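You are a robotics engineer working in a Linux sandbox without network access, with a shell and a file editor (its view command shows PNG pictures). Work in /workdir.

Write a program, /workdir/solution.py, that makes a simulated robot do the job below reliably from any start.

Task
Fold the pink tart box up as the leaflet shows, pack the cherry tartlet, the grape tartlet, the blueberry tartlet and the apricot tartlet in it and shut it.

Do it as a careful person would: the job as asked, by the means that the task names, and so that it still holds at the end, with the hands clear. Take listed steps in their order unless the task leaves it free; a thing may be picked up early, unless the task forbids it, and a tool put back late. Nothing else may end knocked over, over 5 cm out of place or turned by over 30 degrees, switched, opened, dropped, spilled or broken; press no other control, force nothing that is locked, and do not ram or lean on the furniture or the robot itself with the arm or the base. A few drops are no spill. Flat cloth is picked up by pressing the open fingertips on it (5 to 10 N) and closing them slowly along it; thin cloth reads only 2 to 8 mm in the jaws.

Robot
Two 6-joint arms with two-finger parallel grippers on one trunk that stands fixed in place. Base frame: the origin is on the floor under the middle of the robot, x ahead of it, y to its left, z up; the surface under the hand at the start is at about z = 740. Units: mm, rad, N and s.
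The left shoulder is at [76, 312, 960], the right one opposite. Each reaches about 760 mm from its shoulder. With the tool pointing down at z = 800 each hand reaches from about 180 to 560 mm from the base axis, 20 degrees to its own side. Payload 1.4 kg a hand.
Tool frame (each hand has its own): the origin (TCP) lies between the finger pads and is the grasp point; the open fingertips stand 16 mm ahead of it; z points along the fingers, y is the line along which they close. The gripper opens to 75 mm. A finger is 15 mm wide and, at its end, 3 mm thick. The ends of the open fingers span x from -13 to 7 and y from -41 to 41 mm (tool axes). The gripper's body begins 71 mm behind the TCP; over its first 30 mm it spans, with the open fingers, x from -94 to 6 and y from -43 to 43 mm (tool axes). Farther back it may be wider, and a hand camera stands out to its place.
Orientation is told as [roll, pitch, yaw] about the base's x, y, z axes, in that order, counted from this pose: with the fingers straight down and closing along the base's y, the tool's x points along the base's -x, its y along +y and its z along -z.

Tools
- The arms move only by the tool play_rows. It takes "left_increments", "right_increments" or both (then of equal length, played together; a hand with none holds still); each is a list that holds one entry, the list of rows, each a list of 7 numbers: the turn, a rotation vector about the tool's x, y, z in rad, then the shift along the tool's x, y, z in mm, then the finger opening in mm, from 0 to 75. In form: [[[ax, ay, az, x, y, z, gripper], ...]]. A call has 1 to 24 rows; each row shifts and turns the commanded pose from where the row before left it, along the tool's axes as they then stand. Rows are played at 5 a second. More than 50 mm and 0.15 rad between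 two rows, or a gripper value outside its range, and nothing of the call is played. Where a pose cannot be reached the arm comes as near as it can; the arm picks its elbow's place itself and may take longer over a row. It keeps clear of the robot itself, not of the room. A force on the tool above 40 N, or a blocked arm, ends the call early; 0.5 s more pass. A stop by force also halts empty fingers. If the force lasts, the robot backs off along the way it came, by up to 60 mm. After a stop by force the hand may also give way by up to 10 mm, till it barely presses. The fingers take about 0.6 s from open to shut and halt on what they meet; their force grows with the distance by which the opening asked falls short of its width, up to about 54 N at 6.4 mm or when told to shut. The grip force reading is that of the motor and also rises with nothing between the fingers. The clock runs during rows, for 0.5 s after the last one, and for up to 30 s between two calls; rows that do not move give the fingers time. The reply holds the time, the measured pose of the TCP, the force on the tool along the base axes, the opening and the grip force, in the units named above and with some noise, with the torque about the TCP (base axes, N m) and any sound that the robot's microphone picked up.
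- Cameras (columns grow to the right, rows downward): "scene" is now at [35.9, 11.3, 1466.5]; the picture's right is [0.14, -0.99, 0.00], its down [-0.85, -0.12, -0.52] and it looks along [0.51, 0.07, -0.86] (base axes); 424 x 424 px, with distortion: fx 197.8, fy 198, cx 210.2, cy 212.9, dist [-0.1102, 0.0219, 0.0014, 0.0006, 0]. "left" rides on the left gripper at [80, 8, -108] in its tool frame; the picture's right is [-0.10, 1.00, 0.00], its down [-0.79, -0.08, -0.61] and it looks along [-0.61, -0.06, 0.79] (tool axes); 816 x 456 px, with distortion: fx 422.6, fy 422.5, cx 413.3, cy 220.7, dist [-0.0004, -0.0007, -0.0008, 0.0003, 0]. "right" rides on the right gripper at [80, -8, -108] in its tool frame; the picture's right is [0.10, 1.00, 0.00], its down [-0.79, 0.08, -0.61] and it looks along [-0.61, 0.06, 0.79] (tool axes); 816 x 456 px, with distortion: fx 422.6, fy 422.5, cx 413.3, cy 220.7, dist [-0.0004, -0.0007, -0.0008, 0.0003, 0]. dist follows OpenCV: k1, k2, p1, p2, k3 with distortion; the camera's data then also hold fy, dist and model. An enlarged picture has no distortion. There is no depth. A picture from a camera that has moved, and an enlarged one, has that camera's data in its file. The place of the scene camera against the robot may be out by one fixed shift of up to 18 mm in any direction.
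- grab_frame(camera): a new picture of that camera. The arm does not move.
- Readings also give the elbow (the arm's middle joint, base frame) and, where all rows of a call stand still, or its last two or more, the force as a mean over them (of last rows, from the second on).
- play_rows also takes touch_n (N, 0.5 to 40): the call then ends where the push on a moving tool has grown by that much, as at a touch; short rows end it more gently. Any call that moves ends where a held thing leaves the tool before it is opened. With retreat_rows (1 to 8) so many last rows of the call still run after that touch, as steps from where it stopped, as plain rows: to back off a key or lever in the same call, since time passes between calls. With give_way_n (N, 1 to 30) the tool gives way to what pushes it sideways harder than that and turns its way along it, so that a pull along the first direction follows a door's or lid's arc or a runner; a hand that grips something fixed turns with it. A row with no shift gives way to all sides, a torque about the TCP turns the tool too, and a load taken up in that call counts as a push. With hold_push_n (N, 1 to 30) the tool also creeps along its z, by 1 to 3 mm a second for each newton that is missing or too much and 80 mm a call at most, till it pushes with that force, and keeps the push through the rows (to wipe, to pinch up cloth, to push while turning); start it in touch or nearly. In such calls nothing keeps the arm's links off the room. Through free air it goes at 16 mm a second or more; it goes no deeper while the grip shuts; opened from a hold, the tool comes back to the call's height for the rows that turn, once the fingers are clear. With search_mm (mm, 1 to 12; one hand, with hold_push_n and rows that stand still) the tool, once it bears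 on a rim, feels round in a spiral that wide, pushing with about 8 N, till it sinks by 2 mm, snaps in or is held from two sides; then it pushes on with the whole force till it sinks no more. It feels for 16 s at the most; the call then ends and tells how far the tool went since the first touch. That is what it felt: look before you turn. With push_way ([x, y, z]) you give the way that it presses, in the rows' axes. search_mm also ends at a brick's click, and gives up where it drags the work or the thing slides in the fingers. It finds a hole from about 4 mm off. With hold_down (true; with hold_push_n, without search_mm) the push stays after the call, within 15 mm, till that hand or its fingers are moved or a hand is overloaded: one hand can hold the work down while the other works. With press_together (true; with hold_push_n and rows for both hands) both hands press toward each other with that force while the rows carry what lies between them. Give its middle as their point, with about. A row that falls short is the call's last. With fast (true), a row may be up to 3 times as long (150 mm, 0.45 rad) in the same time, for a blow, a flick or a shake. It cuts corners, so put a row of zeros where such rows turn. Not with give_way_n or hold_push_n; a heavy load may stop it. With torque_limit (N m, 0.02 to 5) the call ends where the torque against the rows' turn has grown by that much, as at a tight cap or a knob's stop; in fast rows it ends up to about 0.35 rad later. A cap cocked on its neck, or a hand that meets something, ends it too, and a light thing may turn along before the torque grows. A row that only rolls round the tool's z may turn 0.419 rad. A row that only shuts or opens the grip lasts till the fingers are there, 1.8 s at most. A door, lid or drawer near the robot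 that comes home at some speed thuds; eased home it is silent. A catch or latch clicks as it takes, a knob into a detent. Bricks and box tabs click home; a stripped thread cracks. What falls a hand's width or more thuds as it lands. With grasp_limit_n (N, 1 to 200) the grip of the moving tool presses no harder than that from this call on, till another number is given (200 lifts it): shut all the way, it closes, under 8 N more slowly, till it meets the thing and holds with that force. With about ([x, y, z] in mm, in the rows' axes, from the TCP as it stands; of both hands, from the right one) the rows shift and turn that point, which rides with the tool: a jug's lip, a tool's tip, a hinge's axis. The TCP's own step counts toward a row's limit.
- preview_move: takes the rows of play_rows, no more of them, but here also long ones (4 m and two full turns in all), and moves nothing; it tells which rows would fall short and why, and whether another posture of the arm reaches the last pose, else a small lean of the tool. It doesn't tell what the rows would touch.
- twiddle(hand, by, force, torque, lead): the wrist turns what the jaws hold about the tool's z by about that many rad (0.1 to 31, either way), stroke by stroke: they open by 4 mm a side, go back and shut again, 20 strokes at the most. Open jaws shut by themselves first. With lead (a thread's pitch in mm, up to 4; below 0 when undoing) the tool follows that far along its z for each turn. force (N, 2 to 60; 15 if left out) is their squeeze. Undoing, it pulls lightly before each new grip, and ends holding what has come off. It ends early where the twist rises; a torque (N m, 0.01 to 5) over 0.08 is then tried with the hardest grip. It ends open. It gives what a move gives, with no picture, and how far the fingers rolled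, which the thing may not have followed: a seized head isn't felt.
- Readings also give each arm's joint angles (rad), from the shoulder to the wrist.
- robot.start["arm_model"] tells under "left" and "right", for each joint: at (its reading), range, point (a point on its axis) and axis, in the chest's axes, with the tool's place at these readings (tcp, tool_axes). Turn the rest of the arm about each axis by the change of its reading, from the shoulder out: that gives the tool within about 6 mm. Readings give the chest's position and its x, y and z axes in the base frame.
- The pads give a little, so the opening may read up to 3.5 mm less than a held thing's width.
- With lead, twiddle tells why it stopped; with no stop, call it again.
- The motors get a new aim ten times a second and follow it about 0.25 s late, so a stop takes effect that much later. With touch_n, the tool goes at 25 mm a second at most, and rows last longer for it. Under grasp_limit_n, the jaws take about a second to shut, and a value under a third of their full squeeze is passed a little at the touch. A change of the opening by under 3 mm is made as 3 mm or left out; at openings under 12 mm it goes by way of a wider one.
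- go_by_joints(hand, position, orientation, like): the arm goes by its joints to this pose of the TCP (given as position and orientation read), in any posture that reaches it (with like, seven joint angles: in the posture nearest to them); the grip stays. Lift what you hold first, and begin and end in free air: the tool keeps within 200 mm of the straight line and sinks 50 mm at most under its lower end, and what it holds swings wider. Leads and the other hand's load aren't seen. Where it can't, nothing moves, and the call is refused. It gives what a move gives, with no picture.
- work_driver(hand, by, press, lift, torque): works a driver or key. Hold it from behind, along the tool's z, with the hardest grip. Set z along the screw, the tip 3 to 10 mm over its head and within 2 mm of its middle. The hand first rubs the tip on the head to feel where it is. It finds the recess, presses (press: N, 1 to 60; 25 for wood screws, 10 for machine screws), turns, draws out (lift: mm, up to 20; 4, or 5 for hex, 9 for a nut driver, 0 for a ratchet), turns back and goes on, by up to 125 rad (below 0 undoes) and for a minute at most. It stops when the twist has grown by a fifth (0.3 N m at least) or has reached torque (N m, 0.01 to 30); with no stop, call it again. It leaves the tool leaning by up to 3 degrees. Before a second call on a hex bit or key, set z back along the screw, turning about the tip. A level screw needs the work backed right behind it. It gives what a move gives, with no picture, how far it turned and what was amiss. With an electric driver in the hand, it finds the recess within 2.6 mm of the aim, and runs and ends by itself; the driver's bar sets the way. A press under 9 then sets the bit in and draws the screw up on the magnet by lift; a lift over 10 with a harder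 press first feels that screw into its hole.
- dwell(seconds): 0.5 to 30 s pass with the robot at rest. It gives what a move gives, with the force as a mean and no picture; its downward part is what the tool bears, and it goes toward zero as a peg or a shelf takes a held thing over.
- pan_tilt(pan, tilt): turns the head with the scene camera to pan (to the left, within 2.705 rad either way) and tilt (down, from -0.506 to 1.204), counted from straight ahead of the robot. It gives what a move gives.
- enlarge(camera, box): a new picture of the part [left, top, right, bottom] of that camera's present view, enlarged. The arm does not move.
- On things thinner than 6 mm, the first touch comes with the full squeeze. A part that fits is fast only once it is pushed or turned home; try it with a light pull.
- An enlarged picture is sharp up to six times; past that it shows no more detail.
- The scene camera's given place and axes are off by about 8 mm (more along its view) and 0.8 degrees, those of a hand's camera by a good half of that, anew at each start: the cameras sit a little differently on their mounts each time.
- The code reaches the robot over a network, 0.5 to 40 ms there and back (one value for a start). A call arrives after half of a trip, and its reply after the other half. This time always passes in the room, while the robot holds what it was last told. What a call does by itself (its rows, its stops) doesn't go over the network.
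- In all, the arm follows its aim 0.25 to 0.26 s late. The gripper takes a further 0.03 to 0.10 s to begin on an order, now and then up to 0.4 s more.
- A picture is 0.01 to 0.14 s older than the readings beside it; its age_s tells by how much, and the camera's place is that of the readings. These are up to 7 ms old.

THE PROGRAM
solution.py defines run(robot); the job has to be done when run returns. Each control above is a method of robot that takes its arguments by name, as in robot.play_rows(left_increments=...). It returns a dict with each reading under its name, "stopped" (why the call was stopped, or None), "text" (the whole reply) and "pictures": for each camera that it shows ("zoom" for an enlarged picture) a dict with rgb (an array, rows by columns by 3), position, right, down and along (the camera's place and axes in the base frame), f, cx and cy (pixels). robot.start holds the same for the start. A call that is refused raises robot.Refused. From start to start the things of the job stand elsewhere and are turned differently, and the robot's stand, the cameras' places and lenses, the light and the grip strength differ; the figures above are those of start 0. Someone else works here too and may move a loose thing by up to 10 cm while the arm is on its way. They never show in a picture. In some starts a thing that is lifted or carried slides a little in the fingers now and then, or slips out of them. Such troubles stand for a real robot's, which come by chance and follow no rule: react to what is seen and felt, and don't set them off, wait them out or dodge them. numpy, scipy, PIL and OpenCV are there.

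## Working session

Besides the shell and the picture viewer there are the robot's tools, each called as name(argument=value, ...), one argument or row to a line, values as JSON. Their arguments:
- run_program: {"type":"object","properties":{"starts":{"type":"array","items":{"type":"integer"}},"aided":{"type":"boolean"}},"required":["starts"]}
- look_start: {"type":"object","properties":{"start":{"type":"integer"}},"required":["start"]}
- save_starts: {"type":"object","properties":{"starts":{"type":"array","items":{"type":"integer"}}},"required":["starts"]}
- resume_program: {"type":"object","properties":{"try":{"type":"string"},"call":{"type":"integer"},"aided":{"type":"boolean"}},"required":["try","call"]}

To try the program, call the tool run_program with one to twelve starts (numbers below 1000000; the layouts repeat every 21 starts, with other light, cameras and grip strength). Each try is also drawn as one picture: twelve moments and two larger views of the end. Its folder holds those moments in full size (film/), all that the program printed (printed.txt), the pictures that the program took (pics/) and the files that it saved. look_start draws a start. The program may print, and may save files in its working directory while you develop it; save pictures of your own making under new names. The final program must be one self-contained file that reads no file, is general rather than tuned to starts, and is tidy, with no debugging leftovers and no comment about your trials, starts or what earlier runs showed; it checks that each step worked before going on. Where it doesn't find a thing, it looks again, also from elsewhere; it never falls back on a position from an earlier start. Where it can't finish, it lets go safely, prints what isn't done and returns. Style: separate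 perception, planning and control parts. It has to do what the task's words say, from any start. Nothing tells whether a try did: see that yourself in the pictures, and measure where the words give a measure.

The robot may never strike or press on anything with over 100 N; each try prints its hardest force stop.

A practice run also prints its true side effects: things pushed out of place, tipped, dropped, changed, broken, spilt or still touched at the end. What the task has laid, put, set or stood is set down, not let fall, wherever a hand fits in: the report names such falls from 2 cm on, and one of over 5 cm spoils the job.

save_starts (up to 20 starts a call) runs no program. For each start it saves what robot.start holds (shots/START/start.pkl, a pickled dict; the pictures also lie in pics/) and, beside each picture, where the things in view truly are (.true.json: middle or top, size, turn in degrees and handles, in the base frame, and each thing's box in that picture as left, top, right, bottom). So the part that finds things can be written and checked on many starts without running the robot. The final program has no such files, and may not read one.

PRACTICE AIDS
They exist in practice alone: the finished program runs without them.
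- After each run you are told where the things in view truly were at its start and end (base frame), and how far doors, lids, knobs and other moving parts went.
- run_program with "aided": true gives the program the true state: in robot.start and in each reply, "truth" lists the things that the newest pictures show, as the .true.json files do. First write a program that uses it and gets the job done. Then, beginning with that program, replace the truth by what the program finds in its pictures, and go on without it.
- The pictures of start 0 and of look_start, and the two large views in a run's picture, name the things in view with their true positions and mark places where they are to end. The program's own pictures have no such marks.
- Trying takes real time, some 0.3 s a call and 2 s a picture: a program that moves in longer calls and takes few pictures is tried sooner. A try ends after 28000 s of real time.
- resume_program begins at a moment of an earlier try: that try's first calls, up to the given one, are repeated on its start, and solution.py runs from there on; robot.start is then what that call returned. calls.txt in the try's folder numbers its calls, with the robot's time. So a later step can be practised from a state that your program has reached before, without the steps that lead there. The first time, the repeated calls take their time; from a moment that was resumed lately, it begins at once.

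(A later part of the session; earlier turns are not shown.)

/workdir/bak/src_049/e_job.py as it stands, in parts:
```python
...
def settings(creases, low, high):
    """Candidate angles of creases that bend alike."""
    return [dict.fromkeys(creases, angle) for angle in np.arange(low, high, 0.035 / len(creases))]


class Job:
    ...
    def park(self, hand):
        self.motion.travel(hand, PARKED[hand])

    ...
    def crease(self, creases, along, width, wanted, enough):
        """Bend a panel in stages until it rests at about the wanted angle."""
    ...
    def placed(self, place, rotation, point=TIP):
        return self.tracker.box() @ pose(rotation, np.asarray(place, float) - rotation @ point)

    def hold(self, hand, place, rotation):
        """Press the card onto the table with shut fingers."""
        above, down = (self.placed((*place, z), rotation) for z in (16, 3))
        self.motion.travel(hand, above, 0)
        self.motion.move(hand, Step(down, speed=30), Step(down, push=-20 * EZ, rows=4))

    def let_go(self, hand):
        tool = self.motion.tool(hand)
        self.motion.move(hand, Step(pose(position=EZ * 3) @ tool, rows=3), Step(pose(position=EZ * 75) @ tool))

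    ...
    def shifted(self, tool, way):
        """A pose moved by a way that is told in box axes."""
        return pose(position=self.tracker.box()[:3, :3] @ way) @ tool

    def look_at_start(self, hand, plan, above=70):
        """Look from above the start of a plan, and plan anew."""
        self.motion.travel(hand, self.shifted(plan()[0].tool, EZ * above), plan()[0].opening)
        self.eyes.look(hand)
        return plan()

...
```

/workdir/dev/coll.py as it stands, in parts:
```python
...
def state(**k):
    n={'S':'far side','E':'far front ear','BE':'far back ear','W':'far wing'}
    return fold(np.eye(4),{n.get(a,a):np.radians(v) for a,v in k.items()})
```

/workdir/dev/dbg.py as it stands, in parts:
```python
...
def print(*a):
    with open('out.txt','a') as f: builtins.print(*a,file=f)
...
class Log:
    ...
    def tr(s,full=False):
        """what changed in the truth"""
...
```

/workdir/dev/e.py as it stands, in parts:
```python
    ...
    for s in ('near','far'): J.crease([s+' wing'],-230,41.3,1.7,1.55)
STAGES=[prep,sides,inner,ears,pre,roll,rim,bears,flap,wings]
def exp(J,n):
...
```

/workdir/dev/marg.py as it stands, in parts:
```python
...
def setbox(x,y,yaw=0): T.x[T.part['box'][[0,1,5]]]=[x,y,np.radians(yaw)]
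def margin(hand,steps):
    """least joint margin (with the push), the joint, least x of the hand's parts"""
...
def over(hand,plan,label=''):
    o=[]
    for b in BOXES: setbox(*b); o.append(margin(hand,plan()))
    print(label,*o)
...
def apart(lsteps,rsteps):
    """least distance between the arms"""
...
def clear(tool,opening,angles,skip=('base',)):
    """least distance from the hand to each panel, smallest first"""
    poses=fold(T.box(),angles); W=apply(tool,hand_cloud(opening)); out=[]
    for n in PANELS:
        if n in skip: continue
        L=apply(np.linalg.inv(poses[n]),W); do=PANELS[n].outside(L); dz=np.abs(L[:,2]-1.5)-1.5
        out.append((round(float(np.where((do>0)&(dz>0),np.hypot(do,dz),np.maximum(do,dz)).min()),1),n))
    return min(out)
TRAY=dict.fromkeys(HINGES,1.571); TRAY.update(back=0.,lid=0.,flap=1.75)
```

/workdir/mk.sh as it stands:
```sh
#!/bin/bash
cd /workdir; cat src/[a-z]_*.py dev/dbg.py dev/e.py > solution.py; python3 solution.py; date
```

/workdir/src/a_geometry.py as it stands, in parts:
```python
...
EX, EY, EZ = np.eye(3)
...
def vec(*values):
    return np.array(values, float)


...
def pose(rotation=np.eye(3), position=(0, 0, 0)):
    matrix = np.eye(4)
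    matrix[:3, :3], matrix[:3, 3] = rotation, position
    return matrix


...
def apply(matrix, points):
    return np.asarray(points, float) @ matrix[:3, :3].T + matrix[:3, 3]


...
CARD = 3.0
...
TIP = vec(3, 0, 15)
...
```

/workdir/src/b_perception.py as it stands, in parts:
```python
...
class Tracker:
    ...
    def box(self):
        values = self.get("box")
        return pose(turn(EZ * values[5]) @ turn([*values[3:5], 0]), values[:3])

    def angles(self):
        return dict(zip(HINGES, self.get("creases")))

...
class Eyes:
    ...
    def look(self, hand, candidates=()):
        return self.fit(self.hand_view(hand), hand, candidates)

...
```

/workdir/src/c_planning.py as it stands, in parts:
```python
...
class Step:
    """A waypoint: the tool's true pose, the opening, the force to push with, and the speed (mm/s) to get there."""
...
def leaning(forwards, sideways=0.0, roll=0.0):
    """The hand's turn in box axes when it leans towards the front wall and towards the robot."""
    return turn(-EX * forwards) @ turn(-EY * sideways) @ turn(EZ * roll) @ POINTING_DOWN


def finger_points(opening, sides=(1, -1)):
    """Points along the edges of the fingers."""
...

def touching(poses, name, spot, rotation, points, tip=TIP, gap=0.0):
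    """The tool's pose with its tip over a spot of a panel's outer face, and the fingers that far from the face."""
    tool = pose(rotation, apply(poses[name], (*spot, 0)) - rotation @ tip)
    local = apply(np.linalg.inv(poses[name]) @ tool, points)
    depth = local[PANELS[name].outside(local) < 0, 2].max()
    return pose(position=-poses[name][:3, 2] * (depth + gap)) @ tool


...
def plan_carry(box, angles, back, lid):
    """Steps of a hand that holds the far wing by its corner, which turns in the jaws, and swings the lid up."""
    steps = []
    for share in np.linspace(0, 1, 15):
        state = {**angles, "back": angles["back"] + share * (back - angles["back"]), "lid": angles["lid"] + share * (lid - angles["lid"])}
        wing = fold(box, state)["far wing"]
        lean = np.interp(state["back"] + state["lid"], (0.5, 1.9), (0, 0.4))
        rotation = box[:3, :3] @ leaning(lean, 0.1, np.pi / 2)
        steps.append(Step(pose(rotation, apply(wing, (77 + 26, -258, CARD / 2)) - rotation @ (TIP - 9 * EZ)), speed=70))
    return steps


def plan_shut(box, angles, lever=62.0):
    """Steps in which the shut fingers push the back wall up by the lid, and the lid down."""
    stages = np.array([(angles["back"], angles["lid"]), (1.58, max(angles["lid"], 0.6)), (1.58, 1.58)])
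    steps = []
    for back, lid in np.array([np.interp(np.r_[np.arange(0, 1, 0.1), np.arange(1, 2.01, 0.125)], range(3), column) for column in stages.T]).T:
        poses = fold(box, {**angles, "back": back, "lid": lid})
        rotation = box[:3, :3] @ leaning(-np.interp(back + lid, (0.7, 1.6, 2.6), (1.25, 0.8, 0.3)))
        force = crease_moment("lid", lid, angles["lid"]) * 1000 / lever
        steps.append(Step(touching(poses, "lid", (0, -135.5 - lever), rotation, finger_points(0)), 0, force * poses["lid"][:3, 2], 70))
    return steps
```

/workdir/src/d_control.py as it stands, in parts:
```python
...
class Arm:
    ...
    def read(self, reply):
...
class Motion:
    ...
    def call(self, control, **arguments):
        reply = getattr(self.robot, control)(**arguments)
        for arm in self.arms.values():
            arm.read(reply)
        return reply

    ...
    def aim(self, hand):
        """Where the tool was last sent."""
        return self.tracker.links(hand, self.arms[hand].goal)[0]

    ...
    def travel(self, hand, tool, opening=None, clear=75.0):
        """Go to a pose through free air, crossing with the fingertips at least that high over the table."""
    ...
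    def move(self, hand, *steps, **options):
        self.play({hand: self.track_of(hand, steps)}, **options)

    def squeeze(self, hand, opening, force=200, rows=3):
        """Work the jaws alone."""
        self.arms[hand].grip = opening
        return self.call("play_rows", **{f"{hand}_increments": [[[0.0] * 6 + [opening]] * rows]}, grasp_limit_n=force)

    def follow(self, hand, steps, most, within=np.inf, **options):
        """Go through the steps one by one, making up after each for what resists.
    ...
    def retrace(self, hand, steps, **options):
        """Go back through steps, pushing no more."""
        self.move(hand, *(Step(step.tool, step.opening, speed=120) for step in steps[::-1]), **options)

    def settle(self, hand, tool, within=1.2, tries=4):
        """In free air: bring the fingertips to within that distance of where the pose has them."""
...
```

```bash
cd /workdir && python3 - <<'EOF'
p='src/c_planning.py'; s=open(p).read()
s=s.replace('''        lean = np.interp(state["back"] + state["lid"], (0.5, 1.9), (0, 0.4))
        rotation = box[:3, :3] @ leaning(lean, 0.1, np.pi / 2)
        steps.append(Step(pose(rotation, apply(wing, (77 + 26, -258, CARD / 2))''','''        lean = np.interp(state["back"] + state["lid"], (0.3, 1.6), (0, 0.45))
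        rotation = box[:3, :3] @ leaning(lean, 0, np.pi / 2)
        steps.append(Step(pose(rotation, apply(wing, (77 + 28, -255, CARD / 2))''')
s=s.replace('''leaning(-np.interp(back + lid, (0.7, 1.6, 2.6), (1.25, 0.8, 0.3)))''','''leaning(-np.interp(back + lid, (0.7, 1.6, 2.6), (1.0, 0.8, 0.3)), 0.3)''')
s=s.replace('''rotation, finger_points(0)), 0, force * poses["lid"]''','''rotation, hand_points()), 0, force * poses["lid"]''')
s=s.replace('''def touching(''','''def hand_points():
    """Points along the edges of the shut fingers and of the gripper's body."""
    return np.vstack([finger_points(0), [(x, y, z) for x in (-94, 6) for y in (-43, 43) for z in range(-130, -70)]])


def touching(''')
open(p,'w').write(s)
p='src/e_job.py'; s=open(p).read()
s+='''
    def carry_lid(self):
        """Swing the lid and the back wall up by the far wing."""
        motion = self.motion
        steps = self.look_at_start("right", lambda: plan_carry(self.tracker.box(), self.tracker.angles(), 1.35, 0.2), 60)
        motion.move("right", Step(steps[0].tool, 30, speed=60))
        motion.settle("right", steps[0].tool)
        motion.squeeze("right", 0, 14, 6)
        for step in steps[1:]:
            try:
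                motion.follow("right", [step], 12)
            except Failed as trouble:
                print(trouble)
        motion.call("dwell", seconds=3)
        motion.retrace("right", steps[8:])
        motion.squeeze("right", 16)
        tool = motion.aim("right")
        motion.move("right", Step(tool @ pose(position=-60 * EZ)))
        self.eyes.look("right", settings(["back"], 0.2, 1.2))

    def shut_lid(self):
        motion = self.motion
        steps = plan_shut(self.tracker.box(), self.tracker.angles())
        behind = self.shifted(steps[0].tool, vec(0, -30, -5)) @ pose(position=-110 * EZ)
        motion.travel("right", behind, 0, 200)
        motion.move("right", Step(self.shifted(steps[0].tool, vec(0, -30, -5))), steps[0])
        motion.follow("right", steps[:11], 10)
        self.let_go("left")
        self.park("left")
        motion.follow("right", steps[11:], 10)
        last = steps[-1].tool
        motion.move("right", Step(last, push=-12 * EZ, rows=4))
        motion.call("dwell", seconds=5)
        motion.move("right", Step(self.shifted(last, vec(0, -3, 10)), rows=3))
        motion.move("right", Step(self.shifted(last, vec(0, -60, 20)), rows=3))
        motion.move("right", Step(self.shifted(last, vec(0, -160, 40)), rows=3))
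        for _ in range(3):
            motion.call("dwell", seconds=5)
            self.eyes.look("right")
            print(self.R.tr(True))
'''
s=s.replace('''    def look_at_start(self, hand, plan, above=70):
        """Look from above the start of a plan, and plan anew."""
        self.motion.travel(hand, self.shifted(plan()[0].tool, EZ * above), plan()[0].opening)''','''    def look_at_start(self, hand, plan, above=70):
        """Look from above the start of a plan, and plan anew."""
        self.motion.travel(hand, self.shifted(plan()[0].tool, EZ * above), plan()[0].opening)''')
open(p,'w').write(s)
p='dev/e.py'; s=open(p).read()
s=s.replace("STAGES=[prep,sides,inner,ears,pre,roll,rim,bears,flap,wings]",'''def reflap(J):
    J.let_go('left'); J.hold('left',(-10,15),leaning(0.5,0.5,-0.8)); J.crease(['flap'],-25,41.5,1.8,1.62)
def carry(J):
    J.R.verbose=True; J.carry_lid()
def shut(J):
    J.R.verbose=True; J.shut_lid()
STAGES=[prep,sides,inner,ears,pre,roll,rim,bears,flap,wings,reflap,carry,shut]''')
open(p,'w').write(s)
EOF
./mk.sh; cat > tmp/t.py <<'EOF'
exec(open('/workdir/dev/marg.py').read())
A=dict(TRAY); A['far wing']=A['near wing']=1.66
over('right',lambda: plan_carry(T.box(),A,1.35,0.2),'carry')
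setbox(385,-194,-9); print(margin('right',plan_carry(T.box(),A,1.35,0.2)))
for k,s in enumerate(plan_carry(T.box(),A,1.35,0.2)):
    if k%2==0: print(k,clear(s.tool,3,{**A,'back':1.35*k/14,'lid':.2*k/14},('far wing',)),end=' ')
print(apart([Step(J.placed((-10,15,3),leaning(0.5,0.5,-0.8)),0)],plan_carry(T.box(),A,1.35,0.2)[-5::2]))
for b in (0.5,0.7):
    A['back']=b; A['lid']=0.0
    over('right',lambda: plan_shut(T.box(),A),'shut')
    setbox(385,-194,-9); steps=plan_shut(T.box(),A)
    behind = J.shifted(steps[0].tool, vec(0, -30, -5)) @ pose(position=-110 * EZ)
    print(margin('right',steps),margin('right',[Step(behind)]),margin('right',[Step(pose(position=EZ*100)@behind)]),apply(np.linalg.inv(T.box())@steps[0].tool,TIP),apply(np.linalg.inv(T.box())@behind,TIP),clear(behind,0,A),clear(pose(position=EZ*60)@behind,0,A))
EOF
python3 tmp/t.py
```

```text
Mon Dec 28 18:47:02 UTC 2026
carry 0.17j3x421 0.16j5x403 0.12j3x411 0.16j3x428 0.15j3x386
0.15j3x368
0 (18.4, 'lid') 2 (17.8, 'lid') 4 (17.7, 'lid') 6 (17.7, 'lid') 8 (15.4, 'flap') 10 (10.6, 'flap') 12 (5.5, 'flap') 14 (0.6, 'flap') (17, 5, 0)
shut 0.41j3x258 0.22j3x251 0.52j3x251 0.28j3x276 0.55j4x226
0.55j4x206 0.03j3x156 -0.24j3x156 [  -0.   -208.73    9.29] [ -32.51 -327.16   61.07] (57.7, 'near wing') (55.4, 'flap')
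shut 0.43j3x258 0.24j3x251 0.53j3x252 0.30j3x276 0.55j4x227
0.55j4x209 0.00j3x158 -0.30j3x158 [  -0.   -193.09   47.26] [ -32.51 -311.52   99.03] (64.6, 'near wing') (64.4, 'flap')
```

```bash
cd /workdir && sed -i 's/reflap,carry,shut\]/reflap,carry]/' dev/e.py && ./mk.sh
```

```text
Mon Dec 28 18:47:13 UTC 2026
```

resume_program(
  try="052_start12",
  call=446,
  aided=true,
)

```text
start 12: the program ran to its end; ended at 819 s after 37 calls; force stops 0; side effects: tart box is still touched; picture: runs/053_start12/film.png
truly, at the start (base frame, mm): pink tart box middle [510.0, -142.0, 742.0], turned 180.0 degrees; cherry tartlet middle [628.0, 162.0, 762.0], turned 96.0 degrees; pink tart box inside top [510.0, -143.0, 743.0], turned 180.0 degrees; grape tartlet middle [619.0, 248.0, 762.0], turned 119.0 degrees; blueberry tartlet middle [528.0, 151.0, 762.0], turned 142.0 degrees; apricot tartlet middle [519.0, 237.0, 762.0], turned 165.0 degrees; pink tart box right side middle [404.0, -141.0, 742.0], turned to -0.0 degrees (shut 90.0, open 0.0); pink tart box right front ear middle [404.0, -29.0, 741.0], turned to 0.0 degrees (shut 90.0, open 0.0); pink tart box right back ear middle [404.0, -252.0, 742.0], turned to -0.0 degrees (shut 90.0, open 0.0); pink tart box front wall middle [510.0, -30.0, 741.0], turned to 0.0 degrees (shut 90.0, open 0.0); pink tart box wall top middle [510.0, -2.0, 741.0], turned to -0.0 degrees (shut 90.0, open 0.0); pink tart box inner wall middle [510.0, 25.0, 741.0], turned to -0.0 degrees (shut 90.0, open 0.0); pink tart box back wall middle [510.0, -253.0, 742.0], turned to -0.0 degrees (shut 90.0, open 0.0); pink tart box right lid wing middle [414.0, -362.0, 741.0], turned to 0.0 degrees (shut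 90.0, open 0.0); pink tart box left side middle [616.0, -142.0, 742.0], turned to -0.0 degrees (shut 90.0, open 0.0); pink tart box left front ear middle [616.0, -29.0, 741.0], turned to 0.0 degrees (shut 90.0, open 0.0)
truly, at the end (base frame, mm): pink tart box middle [387.0, -195.0, 741.0], turned 171.0 degrees; cherry tartlet middle [628.0, 162.0, 762.0], turned 96.0 degrees; grape tartlet middle [619.0, 248.0, 762.0], turned 119.0 degrees; blueberry tartlet middle [528.0, 151.0, 762.0], turned 142.0 degrees; apricot tartlet middle [519.0, 237.0, 762.0], turned 165.0 degrees; pink tart box inner wall middle [399.0, -116.0, 766.0], turned to 87.7 degrees (shut 90.0, open 0.0); pink tart box right side middle [306.0, -182.0, 766.0], turned to 90.0 degrees (shut 90.0, open 0.0); pink tart box front wall middle [400.0, -109.0, 766.0], turned to 89.4 degrees (shut 90.0, open 0.0); pink tart box wall top middle [400.0, -112.0, 790.0], turned to 91.5 degrees (shut 90.0, open 0.0); pink tart box left front ear middle [451.0, -120.0, 766.0], turned to 89.6 degrees (shut 90.0, open 0.0); pink tart box left side middle [467.0, -207.0, 766.0], turned to 90.3 degrees (shut 90.0, open 0.0); pink tart box right back ear middle [320.0, -271.0, 766.0], turned to 85.7 degrees (shut 90.0, open 0.0); pink tart box left lid wing middle [434.0, -390.0, 834.0], turned to 91.1 degrees (shut 90.0, open 0.0); pink tart box left back ear middle [427.0, -286.0, 766.0], turned to 89.5 degrees (shut 90.0, open 0.0); pink tart box back wall middle [370.0, -300.0, 756.0], turned to 35.4 degrees (shut 90.0, open 0.0); pink tart box lid flap middle [349.0, -437.0, 877.0], turned to 102.6 degrees (shut 90.0, open 0.0)
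truly, parts that move: pink tart box right side turns from 90 (shut) to 0 (open) degrees: -0 at the start, -0 to 90 on the way, 90 at the end; pink tart box right front ear turns from 90 (shut) to 0 (open) degrees: 0 at the start, 0 to 0 on the way, 0 at the end; pink tart box right back ear turns from 90 (shut) to 0 (open) degrees: -0 at the start, -17.1 to 151.1 on the way, 85.7 at the end; pink tart box front wall turns from 90 (shut) to 0 (open) degrees: 0 at the start, 0 to 89.4 on the way, 89.4 at the end; pink tart box wall top turns from 90 (shut) to 0 (open) degrees: -0 at the start, -0 to 91.6 on the way, 91.5 at the end; pink tart box inner wall turns from 90 (shut) to 0 (open) degrees: -0 at the start, -0 to 87.7 on the way, 87.7 at the end; pink tart box back wall turns from 90 (shut) to 0 (open) degrees: -0 at the start, -0 to 88.5 on the way, 35.4 at the end; pink tart box right lid wing turns from 90 (shut) to 0 (open) degrees: 0 at the start, 0 to 162.7 on the way, 94.7 at the end
```

```bash
cd /workdir; cut -c1-150 runs/053_start12/out.txt | head -80
```

```text
resumed /workdir/runs/052_start12/cp446.pkl
#447 let_go l[12 8 82] e[4 -1 -1] F[1 -1 -2] g0/42 | (385,-194,2)y-9 NS=90 FS=90 NBE=85 FBE=89 front=89 rim=92 flap=80 FW=95 
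#450 travel r[-24 -278 76][-25 -352 77] e[1 -1 -2] F[4 -2 -0] g75/0 | (385,-195,1)y-9 NW=95 
  look#451 r 0.52 34 err(3,-4,-0) 
#453 flatten r[-26 -252 5][-26 -276 6] e[-1 -2 1] F[-2 2 21] g24/0 | flap=172 
#455 flatten r[-22 -256 70][-22 -331 71] e[3 -3 0] F[0 -0 -2] g75/0 | flap=103 
  look#457 r 0.44 63 err(1,-3,-0) flap=104/103 score
== CP 457 t=786 reflap | (386,-195,1)y-9 NS=90 FS=90 NBE=85 FBE=89 front=89 rim=92 flap=103 NW=95 
  look#459 r 0.45 45 err(1,-3,-0) 
#460 carry_lid r[57 -253 17][87 -252 17] e[-3 2 -4] F[0 1 2] g30/0 | inner=88 
#465 carry_lid r[76 -252 35] e[1 -1 -3] F[1 -1 -5] g3/17 | lid=-3 FW=90 
#466 carry_lid r[76 -245 55] e[1 -0 -1] F[1 -2 -5] g3/14 | lid=0 
#467 carry_lid r[76 -237 71] e[1 1 -1] F[0 -1 -6] g3/16 | lid=3 
#468 carry_lid r[76 -228 87] e[1 1 -1] F[1 0 -5] g3/15 | 
#469 carry_lid r[76 -217 101] e[1 1 -0] F[2 -1 -6] g3/16 | 
#470 carry_lid r[76 -205 115] e[1 1 -1] F[1 -0 -7] g3/15 | (385,-195,1)y-9 
#471 carry_lid r[74 -191 126] e[-1 1 -1] F[1 -1 -6] g3/16 | (385,-195,1)y-10 NBE=86 
#472 carry_lid r[72 -178 137] e[-3 -0 -1] F[-6 -0 -4] g3/16 | (384,-196,1)y-10 back=51 lid=1 
#473 carry_lid r[73 -163 144] e[-2 -1 -1] F[-6 -2 -5] g3/15 | NBE=88 back=57 
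#474 carry_lid r[73 -146 151] e[-2 -0 -1] F[-6 -1 -6] g3/15 | back=63 
#475 carry_lid r[74 -129 156] e[-1 -1 -2] F[-6 -2 -6] g3/15 | back=69 FW=91 
#476 carry_lid r[76 -112 159] e[1 -1 -2] F[-7 -4 -6] g3/15 | (385,-196,2)y-10 NBE=89 back=75 
#477 carry_lid r[76 -94 160] e[1 -0 -2] F[-5 -4 -7] g3/15 | (385,-195,2)y-10 back=82 lid=-1 
#478 carry_lid r[78 -79 161] e[3 -4 -0] F[-6 -7 -6] g3/15 | (387,-195,2)y-9 back=88 lid=-3 FW=90 
#480 retrace r[80 -172 137] e[5 6 -0] F[6 1 1] g3/15 | (387,-195,1)y-9 NBE=87 back=46 lid=9 FW=91 
#482 carry_lid r[70 -161 196][86 -161 196] e[3 5 -0] F[1 -1 -1] g16/0 | NBE=86 back=35 
  look#483 r 0.59 58 err(1,-3,-0) back=35/35 score
== CP 483 t=819 carry | (387,-195,1)y-9 NS=90 FS=90 FFE=90 NBE=86 FBE=90 front=89 rim=92 inner=88 back=35 FW=91 
END 483 818.8 (387,-195,1)y-9 NS=90 FS=90 FFE=90 NBE=86 FBE=90 front=89 rim=92 inner=88 back=35 FW=91 
```

```bash
cd /workdir && ls && wc -l src/*.py dev/*.py && cat mk.sh && cat src/a_geometry.py
```

```text
bak
dev
mk.sh
pics
runs
shots
solution.py
src
start0
tmp
   222 src/a_geometry.py
   468 src/b_perception.py
   244 src/c_planning.py
   273 src/d_control.py
   332 src/e_job.py
    26 dev/an1.py
    39 dev/an2.py
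    38 dev/blk.py
    14 dev/brief.py
    16 dev/coll.py
   105 dev/dbg.py
    43 dev/dry.py
    38 dev/e.py
    60 dev/fing.py
    68 dev/flat.py
    44 dev/kin.py
    75 dev/lib0.py
    59 dev/marg.py
    22 dev/mont.py
    23 dev/pin.py
    14 dev/reach.py
    25 dev/util.py
  2248 total
#!/bin/bash
cd /workdir; cat src/[a-z]_*.py dev/dbg.py dev/e.py > solution.py; python3 solution.py; date
"""Fold the pink tart box, pack the four tartlets in it and shut it.

Units are mm, rad, N and s.  Box axes: x across the box (away from the robot), y towards its
front wall, z up from the table.  Panels are described as they lie in the flat blank.
"""
import contextlib
import re

import cv2
import numpy as np
from scipy.ndimage import map_coordinates
from scipy.spatial.transform import Rotation

# ======================================================================================
# Geometry
# ======================================================================================

TABLE = 740.0
EX, EY, EZ = np.eye(3)
HANDS = ("left", "right")
POINTING_DOWN = np.diag([-1.0, 1.0, -1.0])


class Failed(Exception):
    """A step could not be done."""


def vec(*values):
    return np.array(values, float)


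def unit(v):
    v = np.asarray(v, float)
    return v / np.maximum(np.linalg.norm(v, axis=-1, keepdims=True), 1e-12)


def cross(a, b):
    return a[..., [1, 2, 0]] * b[..., [2, 0, 1]] - a[..., [2, 0, 1]] * b[..., [1, 2, 0]]


def turn(v):
    """Rotation matrix of a rotation vector."""
    return cv2.Rodrigues(np.asarray(v, float))[0]


def turn_of(matrix):
    """Rotation vector of a rotation matrix."""
    return Rotation.from_matrix(matrix).as_rotvec()


def pose(rotation=np.eye(3), position=(0, 0, 0)):
    matrix = np.eye(4)
    matrix[:3, :3], matrix[:3, 3] = rotation, position
    return matrix


def turn_about(point, v):
    rotation = turn(v)
    return pose(rotation, point - rotation @ point)


def apply(matrix, points):
    return np.asarray(points, float) @ matrix[:3, :3].T + matrix[:3, 3]


def axes(z, x):
    """Rotation with the given z axis and its x axis as near to x as can be."""
    z = unit(z)
    x = unit(np.asarray(x, float) - z * np.dot(x, z))
    return np.stack([x, cross(z, x), z], 1)


def blend(a, b, share):
    """The pose that lies that share of the way from a to b."""
    rotation = a[:3, :3] @ turn(share * turn_of(a[:3, :3].T @ b[:3, :3]))
    return pose(rotation, a[:3, 3] + share * (b[:3, 3] - a[:3, 3]))


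def hinge_twist(point, axis):
    """Motion (shift of the origin, turn) made by a unit turn about an axis through a point."""
    return np.concatenate([cross(point, axis), axis], -1)


def rigid_twists(point, frame=np.eye(3)):
    """Six twists: shifts along the frame's axes, then turns about them through the point."""
    return np.vstack([np.hstack([frame.T, np.zeros((3, 3))]), hinge_twist(point[None], frame.T)])


# ======================================================================================
# The box
# ======================================================================================

CARD = 3.0
HALF_WIDTH, HALF_LENGTH, HEIGHT = 81.5, 86.5, 49.0


class Panel:
    """One stiff piece of the blank.  Its outline starts and ends on the crease it hangs from."""

    def __init__(self, name, parent, pivot, axis, outline, creases=()):
        self.name, self.parent = name, parent
        self.pivot, self.axis = vec(*pivot, CARD / 2), vec(*axis, 0)
        self.outline = np.array(outline, float)
        self.cuts = [(a, b) for i, (a, b) in enumerate(zip(self.outline, self.outline[1:])) if i not in creases]
        hull = cv2.convexHull(self.outline.astype(np.float32))[:, 0].astype(float)
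        self.middle = hull.mean(0)
        normals = unit(np.roll(hull, -1, 0) - hull)[:, ::-1] * [1, -1]
        self.normals = normals * np.sign(((hull - self.middle) * normals).sum(1))[:, None]
        self.limits = (hull * self.normals).sum(1)

    def outside(self, points):
        """How far points of the blank's plane lie outside the panel (below 0 within it)."""
        return (points[..., :2] @ self.normals.T - self.limits).max(-1)


def make_panels():
    def mirrored(half):
        return half + [(-x, y) for x, y in half[::-1]]

    panels = [
        Panel("base", None, (0, 0), (0, 0), mirrored([(81.5, -86.5), (81.5, 86.5)]), range(3)),
        Panel("front", "base", (0, 86.5), (1, 0), mirrored([(81.5, 86.5), (82.9, 92), (82.9, 136.8)]), [0, 2, 4]),
        Panel("rim", "front", (0, 135.5), (1, 0), mirrored([(78.3, 135.5), (78.3, 142.5)]), range(3)),
        Panel("inner", "rim", (0, 142.5), (1, 0),
              mirrored([(78.3, 142.5), (75.8, 189.8), (62, 189.8), (60.5, 192.7), (29, 192.7), (27.5, 189.8)])),
        Panel("back", "base", (0, -86.5), (-1, 0), mirrored([(81.7, -86.5), (81.7, -135.5)]), [1]),
        Panel("lid", "back", (0, -135.5), (-1, 0), mirrored([(77.7, -135.5), (77.7, -298.5)]), range(3)),
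        Panel("flap", "lid", (0, -298.5), (-1, 0), mirrored([(72, -298.5), (61, -340)]))]
    for side, s in (("far", 1), ("near", -1)):
        def placed(points):
            return [(s * x, y) for x, y in points]

        panels += [
            Panel(f"{side} side", "base", (s * 81.5, 0), (0, -s),
                  placed([(81.5, 84), (130.3, 84), (130.3, -84), (81.5, -84)]), [0, 2]),
            Panel(f"{side} front ear", f"{side} side", (0, 83.5), (1, 0),
                  placed([(84.6, 83.5), (84.6, 143.6), (118, 143.6), (128.4, 123.6), (128.4, 83.5)])),
            Panel(f"{side} back ear", f"{side} side", (0, -83.5), (-1, 0),
                  placed([(85, -83.5), (85, -139.4), (119, -139.4), (128.7, -119.5), (128.7, -83.5)])),
            Panel(f"{side} wing", "lid", (s * 77, 0), (0, -s),
                  placed([(77.7, -142), (85, -144), (93, -150.5), (101, -159), (109, -171), (118.3, -186.5),
                          (118.3, -276.3), (77.7, -291.5)]))]
    return {panel.name: panel for panel in panels}


PANELS = make_panels()
HINGES = [name for name in PANELS if name != "base"]
SLOTS = [np.array([(s * 26.3, 78), (s * 63.2, 78), (s * 63.2, 82.7), (s * 26.3, 82.7), (s * 26.3, 78)]) for s in (1, -1)]


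def lineage(name):
    """The hinges that move a panel."""
    return [] if name == "base" else lineage(PANELS[name].parent) + [name]


def fold(base, angles):
    """For each panel the pose that takes it from the flat blank to where it is."""
    poses = {"base": base}
    for name in HINGES:
        panel = PANELS[name]
        poses[name] = poses[panel.parent] @ turn_about(panel.pivot, panel.axis * angles.get(name, 0.0))
    return poses


# ======================================================================================
# The arms
# ======================================================================================

TIP = vec(3, 0, 15)


class Chain:
    """Kinematics of one arm.  Poses are those of the TCP."""

    USED = [0, 1, 3, 4, 5, 6]

    def __init__(self, start, hand):
        model = start["arm_model"][hand]
        chest = vec(*start["chest position"])
        self.zero = vec(*model["at"])[self.USED]
        self.low, self.high = np.array(model["range"])[self.USED].T
        self.points = np.array(model["point"])[self.USED] + chest
        self.axes = unit(np.array(model["axis"])[self.USED])
        self.tool = pose(axes(model["tool_axes"][2], model["tool_axes"][0]), model["tcp"] + chest)

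    def links(self, q):
        """The tool's pose, and a point and the direction of each joint's axis."""
        moved, points, directions = np.eye(4), np.empty((6, 3)), np.empty((6, 3))
        for j in range(6):
            points[j], directions[j] = apply(moved, self.points[j]), moved[:3, :3] @ self.axes[j]
            moved = moved @ turn_about(self.points[j], self.axes[j] * (q[j] - self.zero[j]))
        return moved @ self.tool, points, directions

    def forward(self, q):
        return self.links(q)[0]

    def solve(self, goal, q):
        """Joint angles near q for a pose, and what is left of the miss (about mm)."""
        q = np.array(q, float)
        for _ in range(40):
            tool, points, directions = self.links(q)
            miss = np.r_[(goal[:3, 3] - tool[:3, 3]) / 200, turn_of(goal[:3, :3] @ tool[:3, :3].T)]
            if np.abs(miss).max() < 5e-5:
                break
            jacobian = np.vstack([cross(directions, tool[:3, 3] - points).T / 200, directions.T])
            step = np.linalg.solve(jacobian.T @ jacobian + 1e-4 * np.eye(6), jacobian.T @ miss)
            q = q + step * min(1.0, 0.4 / np.abs(step).max())
        return q, 200 * np.linalg.norm(miss)

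    def guess(self, goal):
        """A posture from which solve finds the usual, elbow-up solution."""
        dx, dy = goal[:2, 3] - self.points[0, :2]
        return vec(np.arctan2(dy, dx) * self.axes[0, 2], 0.8, 1.3, 0.6, 1.57, 0.0)

    def margin(self, q):
        """How far the nearest joint is from its end."""
        return min((q - self.low).min(), (self.high - q).min())

    def torques(self, q, force, point=TIP, moment=(0, 0, 0)):
        """Joint torques (N m) that make a point of the tool push with a force, and twist with a moment."""
        tool, points, directions = self.links(q)
        return cross(directions, apply(tool, point) - points) @ force / 1000 + directions @ moment
```

```bash
cd /workdir && cat src/c_planning.py
```

```text
# ======================================================================================
# Planning
# ======================================================================================

CREASE_STRENGTH = 1.2e-3
WIDEST = 75.0


class Step:
    """A waypoint: the tool's true pose, the opening, the force to push with, and the speed (mm/s) to get there."""

    def __init__(self, tool, opening=None, push=(0, 0, 0), speed=100.0, rows=1, point=TIP, twist=(0, 0, 0)):
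        self.tool, self.opening, self.speed, self.rows, self.point = tool, opening, speed, rows, point
        self.push = np.r_[push, twist + cross(tool[:3, :3] @ (point - TIP), vec(*push)) / 1000]


def pointing(frame, place, z, x, point=TIP):
    """The pose that has a point of the tool at a place, with the tool's axes as given, all in a frame."""
    rotation = axes(z, x)
    return frame @ pose(rotation, np.asarray(place, float) - rotation @ point)


def rest_after(bend):
    """The angle to which a crease springs back from a bend."""
    return 0.6 * max(bend - 0.3, 0.0)


def bend_for(rest):
    return min(rest / 0.6 + 0.3, np.pi)


def crease_moment(crease, bend, rest):
    """N m that hold a crease at a bend."""
    length = np.linalg.norm(PANELS[crease].outline[0] - PANELS[crease].outline[-1])
    return CREASE_STRENGTH * length * np.clip((bend - rest) / (bend_for(rest) - rest), 0, 1)


def in_steps(openings, first):
    """Openings changed only by steps that the gripper makes."""
    made = []
    for opening in openings:
        if abs(opening - first) > 1.5:
            first += np.sign(opening - first) * max(abs(opening - first), 3.1)
        first = float(np.clip(first, 0, WIDEST))
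        made.append(first)
    return made


def widest_foot(width, rest):
    """How far inside a crease one fingertip can stand while the other clears the panel's edge."""
    return min(WIDEST - 4.5 - width * np.cos(rest) - CARD / 2 * np.sin(rest), width + 7)


def plan_lift(width, rest, foot, tilts):
    """Openings to expect while the hand tilts about its foot and the other pad carries the panel's edge."""
    angles = np.arange(rest, 2.6, 0.01)
    out, up = foot + width * np.cos(angles), width * np.sin(angles)
    carrying = np.maximum.accumulate(np.arctan2(up, out) - np.arcsin(np.minimum(up[0] / np.hypot(out, up), 1)))
    openings = [out[0]]
    for tilt in tilts:
        lead = np.interp(tilt, carrying, angles) - tilt
        openings.append(max(foot * np.cos(tilt) + (width * np.cos(lead) if lead < 1 else 0), openings[-1] - 6))
    return openings[1:]


def plan_flatten(width, rest, foot, bend):
    """Rows of (tilt, opening, angle of the panel, lever) that lay a raised panel over towards the foot.

    The pad pushes the panel's edge until the two lie flush; from there on the fingertip presses its face.
    """
    lever = min(0.6 * width, 0.58 * foot)
    peak, rows = np.arcsin(lever / foot), []
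    for angle in np.linspace(rest, bend, int((bend - rest) / 0.2) + 2):
        along, normal = vec(np.cos(angle), np.sin(angle)), vec(np.sin(angle), -np.cos(angle))
        hinge = vec(foot, -CARD / 2)
        if angle < np.pi / 2 + peak:
            tilt = np.interp(angle, [rest, np.pi / 2 + peak], [0.06, peak])
            rows.append((tilt, (hinge + width * along + CARD / 2 * normal) @ [np.cos(tilt), np.sin(tilt)], angle, width))
        else:
            tip = hinge + lever * along + CARD / 2 * normal
            if (hinge + width * along - CARD / 2 * normal) @ unit(tip) < 1:
                break
            rows.append((np.arctan2(tip[1], tip[0]), np.linalg.norm(tip), angle, lever))
    return rows


class Pinch:
    """Poses of a hand astride a crease: x runs outwards from the crease, z up from the table.

    The foot is the fingertip that stands inside the crease; a tilt raises the other one.
    """

    def __init__(self, poses, crease, along, side):
        panel = PANELS[crease]
        origin = panel.pivot * [1, 1, 0] + np.abs(panel.axis) * along
        self.frame, self.side = poses[panel.parent] @ pose(axes(EZ, cross(EZ, panel.axis)), origin), side

    def foot(self, opening):
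        return TIP - self.side * EY * opening / 2

    def tool(self, tilt, opening, x, z):
        return pointing(self.frame, (x, 0, z), (np.sin(tilt), 0, -np.cos(tilt)), self.side * EY, self.foot(opening))

    def step(self, tilt, opening, x, z=3.5, press=0.0, moment=0.0, grip=None, speed=300.0, rows=1):
        """grip is the opening asked for, where that is not the one expected."""
        return Step(self.tool(tilt, opening, x, z), opening if grip is None else grip, -press * EZ, speed, rows,
                    self.foot(opening), -moment * self.frame[:3, 1])


def leaning(forwards, sideways=0.0, roll=0.0):
    """The hand's turn in box axes when it leans towards the front wall and towards the robot."""
    return turn(-EX * forwards) @ turn(-EY * sideways) @ turn(EZ * roll) @ POINTING_DOWN


def finger_points(opening, sides=(1, -1)):
    """Points along the edges of the fingers."""
    z = np.arange(-62, 15.1, 1.0)
    back = np.interp(z, (-62, -35, 0, 12.3, 15), (-60, -42.2, -19.3, -8.7, -7))
    thick = np.interp(z, (-62, -10, 15), (27, 6.4, 2.2))
    return np.vstack([np.c_[x + 0 * z, side * (opening / 2 + y + 0 * z), z]
                      for side in sides for x in (6.5, back) for y in (0, thick)])


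def hand_points():
    """Points along the edges of the shut fingers and of the gripper's body."""
    return np.vstack([finger_points(0), [(x, y, z) for x in (-94, 6) for y in (-43, 43) for z in range(-130, -70)]])


def touching(poses, name, spot, rotation, points, tip=TIP, gap=0.0):
    """The tool's pose with its tip over a spot of a panel's outer face, and the fingers that far from the face."""
    tool = pose(rotation, apply(poses[name], (*spot, 0)) - rotation @ tip)
    local = apply(np.linalg.inv(poses[name]) @ tool, points)
    depth = local[PANELS[name].outside(local) < 0, 2].max()
    return pose(position=-poses[name][:3, 2] * (depth + gap)) @ tool


def astride(box, side, angle, along, height, lean, way):
    """The pose of a hand whose jaws stand either side of a side wall that is at an angle.

    The hand leans towards the front wall; way tells whether its camera is on that side (1) or not (-1).
    """
    outward = np.sign(PANELS[side].middle[0]) * EX
    return pointing(fold(box, {side: angle})[side], (HALF_WIDTH + height) * outward + (0, along, CARD / 2),
                    -np.cos(lean) * outward - np.sin(lean) * EY, way * EY)


def plan_ear(box, angles, ear, rotation, bend):
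    """Steps that bring the shut fingers down outside an ear, that push it round, and that let it spring back.

    rotation gives the hand's turn in box axes for an angle of the ear.
    """
    panel, rest, radius = PANELS[ear], angles[ear], 42.0
    spot = np.sign(panel.middle) * (HALF_WIDTH + 24, 83.5 + radius)

    def step(angle, gap=0.0, pushing=False):
        poses = fold(box, {**angles, ear: angle})
        tool = touching(poses, ear, spot, box[:3, :3] @ rotation(angle), finger_points(0), gap=gap)
        force = crease_moment(ear, angle, rest) * 1000 / radius if pushing else 0.0
        return Step(tool, 0, force * poses[ear][:3, 2], speed=70)

    first, back = step(rest, 9), max(rest, rest_after(bend))
    last = step(back, 5)
    return ([Step(pose(position=EZ * 50) @ first.tool, 0), first],
            [step(angle, pushing=True) for angle in np.linspace(rest, bend, 11)],
            [*(step(angle) for angle in np.linspace(bend, back, 5)[1:-1]), last, Step(pose(position=EZ * 50) @ last.tool)])


def plan_sweep(box, angles, creases, spot, rotation, bend, first=None):
    """Steps in which the shut fingers push a panel round its creases from its rest to a bend.

    rotation gives the hand's turn in box axes for each bend.
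    """
    name, rest, steps = creases[-1], sum(angles[crease] for crease in creases), []
    lever = np.linalg.norm(cross(vec(*spot, CARD / 2) - PANELS[name].pivot, PANELS[name].axis))
    for angle in np.linspace(rest, bend, int(abs(bend - rest) * lever / 9) + 2):
        poses = fold(box, {**angles, **dict.fromkeys(creases, angle / len(creases))})
        tool = touching(poses, name, spot, box[:3, :3] @ rotation(angle), finger_points(0))
        tool[2, 3] += max(TABLE + 3.5 - apply(tool, TIP)[2], 0)
        force = crease_moment(name, angle / len(creases), rest / len(creases)) * 1000 / (lever + 7 * (len(creases) - 1))
        steps.append(Step(tool, 0, force * poses[name][:3, 2], speed=70))
    return steps


def plan_raise(box, angles, bend):
    """Steps that slide the shut fingers over the table to behind the front wall and raise it to a bend."""
    steps = plan_sweep(box, angles, ["front"], (0, HALF_LENGTH + 40), lambda wall: leaning(np.interp(wall, (0.3, 1.1), (0.8, 1.0))), bend)
    clear = apply(fold(box, angles)["inner"], (0, 193, 0)) - box[:3, 3]
    first = steps[0].tool
    reach = max(clear @ box[:3, 1] + 14, 160) - (apply(first, TIP) - box[:3, 3]) @ box[:3, 1]
    low = pose(position=EZ * (TABLE + 2.5 - apply(first, TIP)[2])) @ first
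    return [Step(pose(position=box[:3, 1] * way) @ low, 0, -2 * EZ - box[:3, 1], 70) for way in np.linspace(reach, 4, int(reach / 20) + 2)] + steps


def plan_roll(box, angles):
    """Steps that push the front wall up and roll the inner wall over, with the other finger behind the front wall."""
    front, doubled = angles["front"], angles["rim"] + angles["inner"]

    def step(wall, bend, tilt, lever):
        rim = min(max(0.55 * bend, bend - 0.5), 1.71)
        poses = fold(np.eye(4), {"front": wall, "rim": rim, "inner": bend - rim})
        rotation = leaning(tilt, 0.4 * np.clip(bend - 1.2, 0, 1))
        tip = apply(touching(poses, "inner", (0, 142.5 + lever), rotation, finger_points(0, [-1])), TIP)
        inward = crease_moment("inner", bend / 2, doubled / 2) * 1000 / (lever + 4) * poses["inner"][:3, 2]
        outside = (apply(poses["front"], np.linspace((0, HALF_LENGTH, 0), (0, 137, 0))) - tip) @ rotation
        opening = min(outside[outside[:, 2] < 0, 1].max(initial=30 * (wall < 1.5)) + np.interp(bend, (1.5, 2), (5, 2)), 60)
        lacking = crease_moment("front", wall, front) * 1000 - cross(tip - PANELS["front"].pivot, inward)[0]
        finger = TIP - EY * opening / 2
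        return Step(box @ pose(rotation, tip - rotation @ finger), opening,
                    box[:3, :3] @ (inward + poses["front"][:3, 2] * max(lacking, 0) / 45), 70, 1, finger)

    stages = np.array([(0, 0, 62, 32), (66, 42, 62, 32), (80, 50, 58, 32), (88, 66, 47, 32), (89, 88, 31, 33),
                       (88, 110, 16, 35), (88, 128, 5, 40), (89, 144, 0, 46)], float)
    stages[:, :3] = np.maximum(np.radians(stages[:, :3]), (front, doubled, 0))
    steps = [step(*stage) for stage in np.array([np.interp(np.arange(0, 7.1, 0.5), range(8), column) for column in stages.T]).T]
    for planned, opening in zip(steps, in_steps([planned.opening for planned in steps], steps[0].opening)):
        planned.opening = opening
    lowest = Step(pose(position=EZ * (TABLE + 6 - apply(steps[-1].tool, TIP)[2])) @ steps[-1].tool, push=steps[-1].push[:3])
    return [Step(pose(position=box[:3, 1] * 25) @ steps[0].tool, steps[0].opening), *steps, lowest]


def plan_carry(box, angles, back, lid):
    """Steps of a hand that holds the far wing by its corner, which turns in the jaws, and swings the lid up."""
    steps = []
    for share in np.linspace(0, 1, 15):
        state = {**angles, "back": angles["back"] + share * (back - angles["back"]), "lid": angles["lid"] + share * (lid - angles["lid"])}
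        wing = fold(box, state)["far wing"]
        lean = np.interp(state["back"] + state["lid"], (0.3, 1.6), (0, 0.45))
        rotation = box[:3, :3] @ leaning(lean, 0, np.pi / 2)
        steps.append(Step(pose(rotation, apply(wing, (77 + 28, -255, CARD / 2)) - rotation @ (TIP - 9 * EZ)), speed=70))
    return steps


def plan_shut(box, angles, lever=62.0):
    """Steps in which the shut fingers push the back wall up by the lid, and the lid down."""
    stages = np.array([(angles["back"], angles["lid"]), (1.58, max(angles["lid"], 0.6)), (1.58, 1.58)])
    steps = []
    for back, lid in np.array([np.interp(np.r_[np.arange(0, 1, 0.1), np.arange(1, 2.01, 0.125)], range(3), column) for column in stages.T]).T:
        poses = fold(box, {**angles, "back": back, "lid": lid})
        rotation = box[:3, :3] @ leaning(-np.interp(back + lid, (0.7, 1.6, 2.6), (1.0, 0.8, 0.3)), 0.3)
        force = crease_moment("lid", lid, angles["lid"]) * 1000 / lever
        steps.append(Step(touching(poses, "lid", (0, -135.5 - lever), rotation, hand_points()), 0, force * poses["lid"][:3, 2], 70))
    return steps
```

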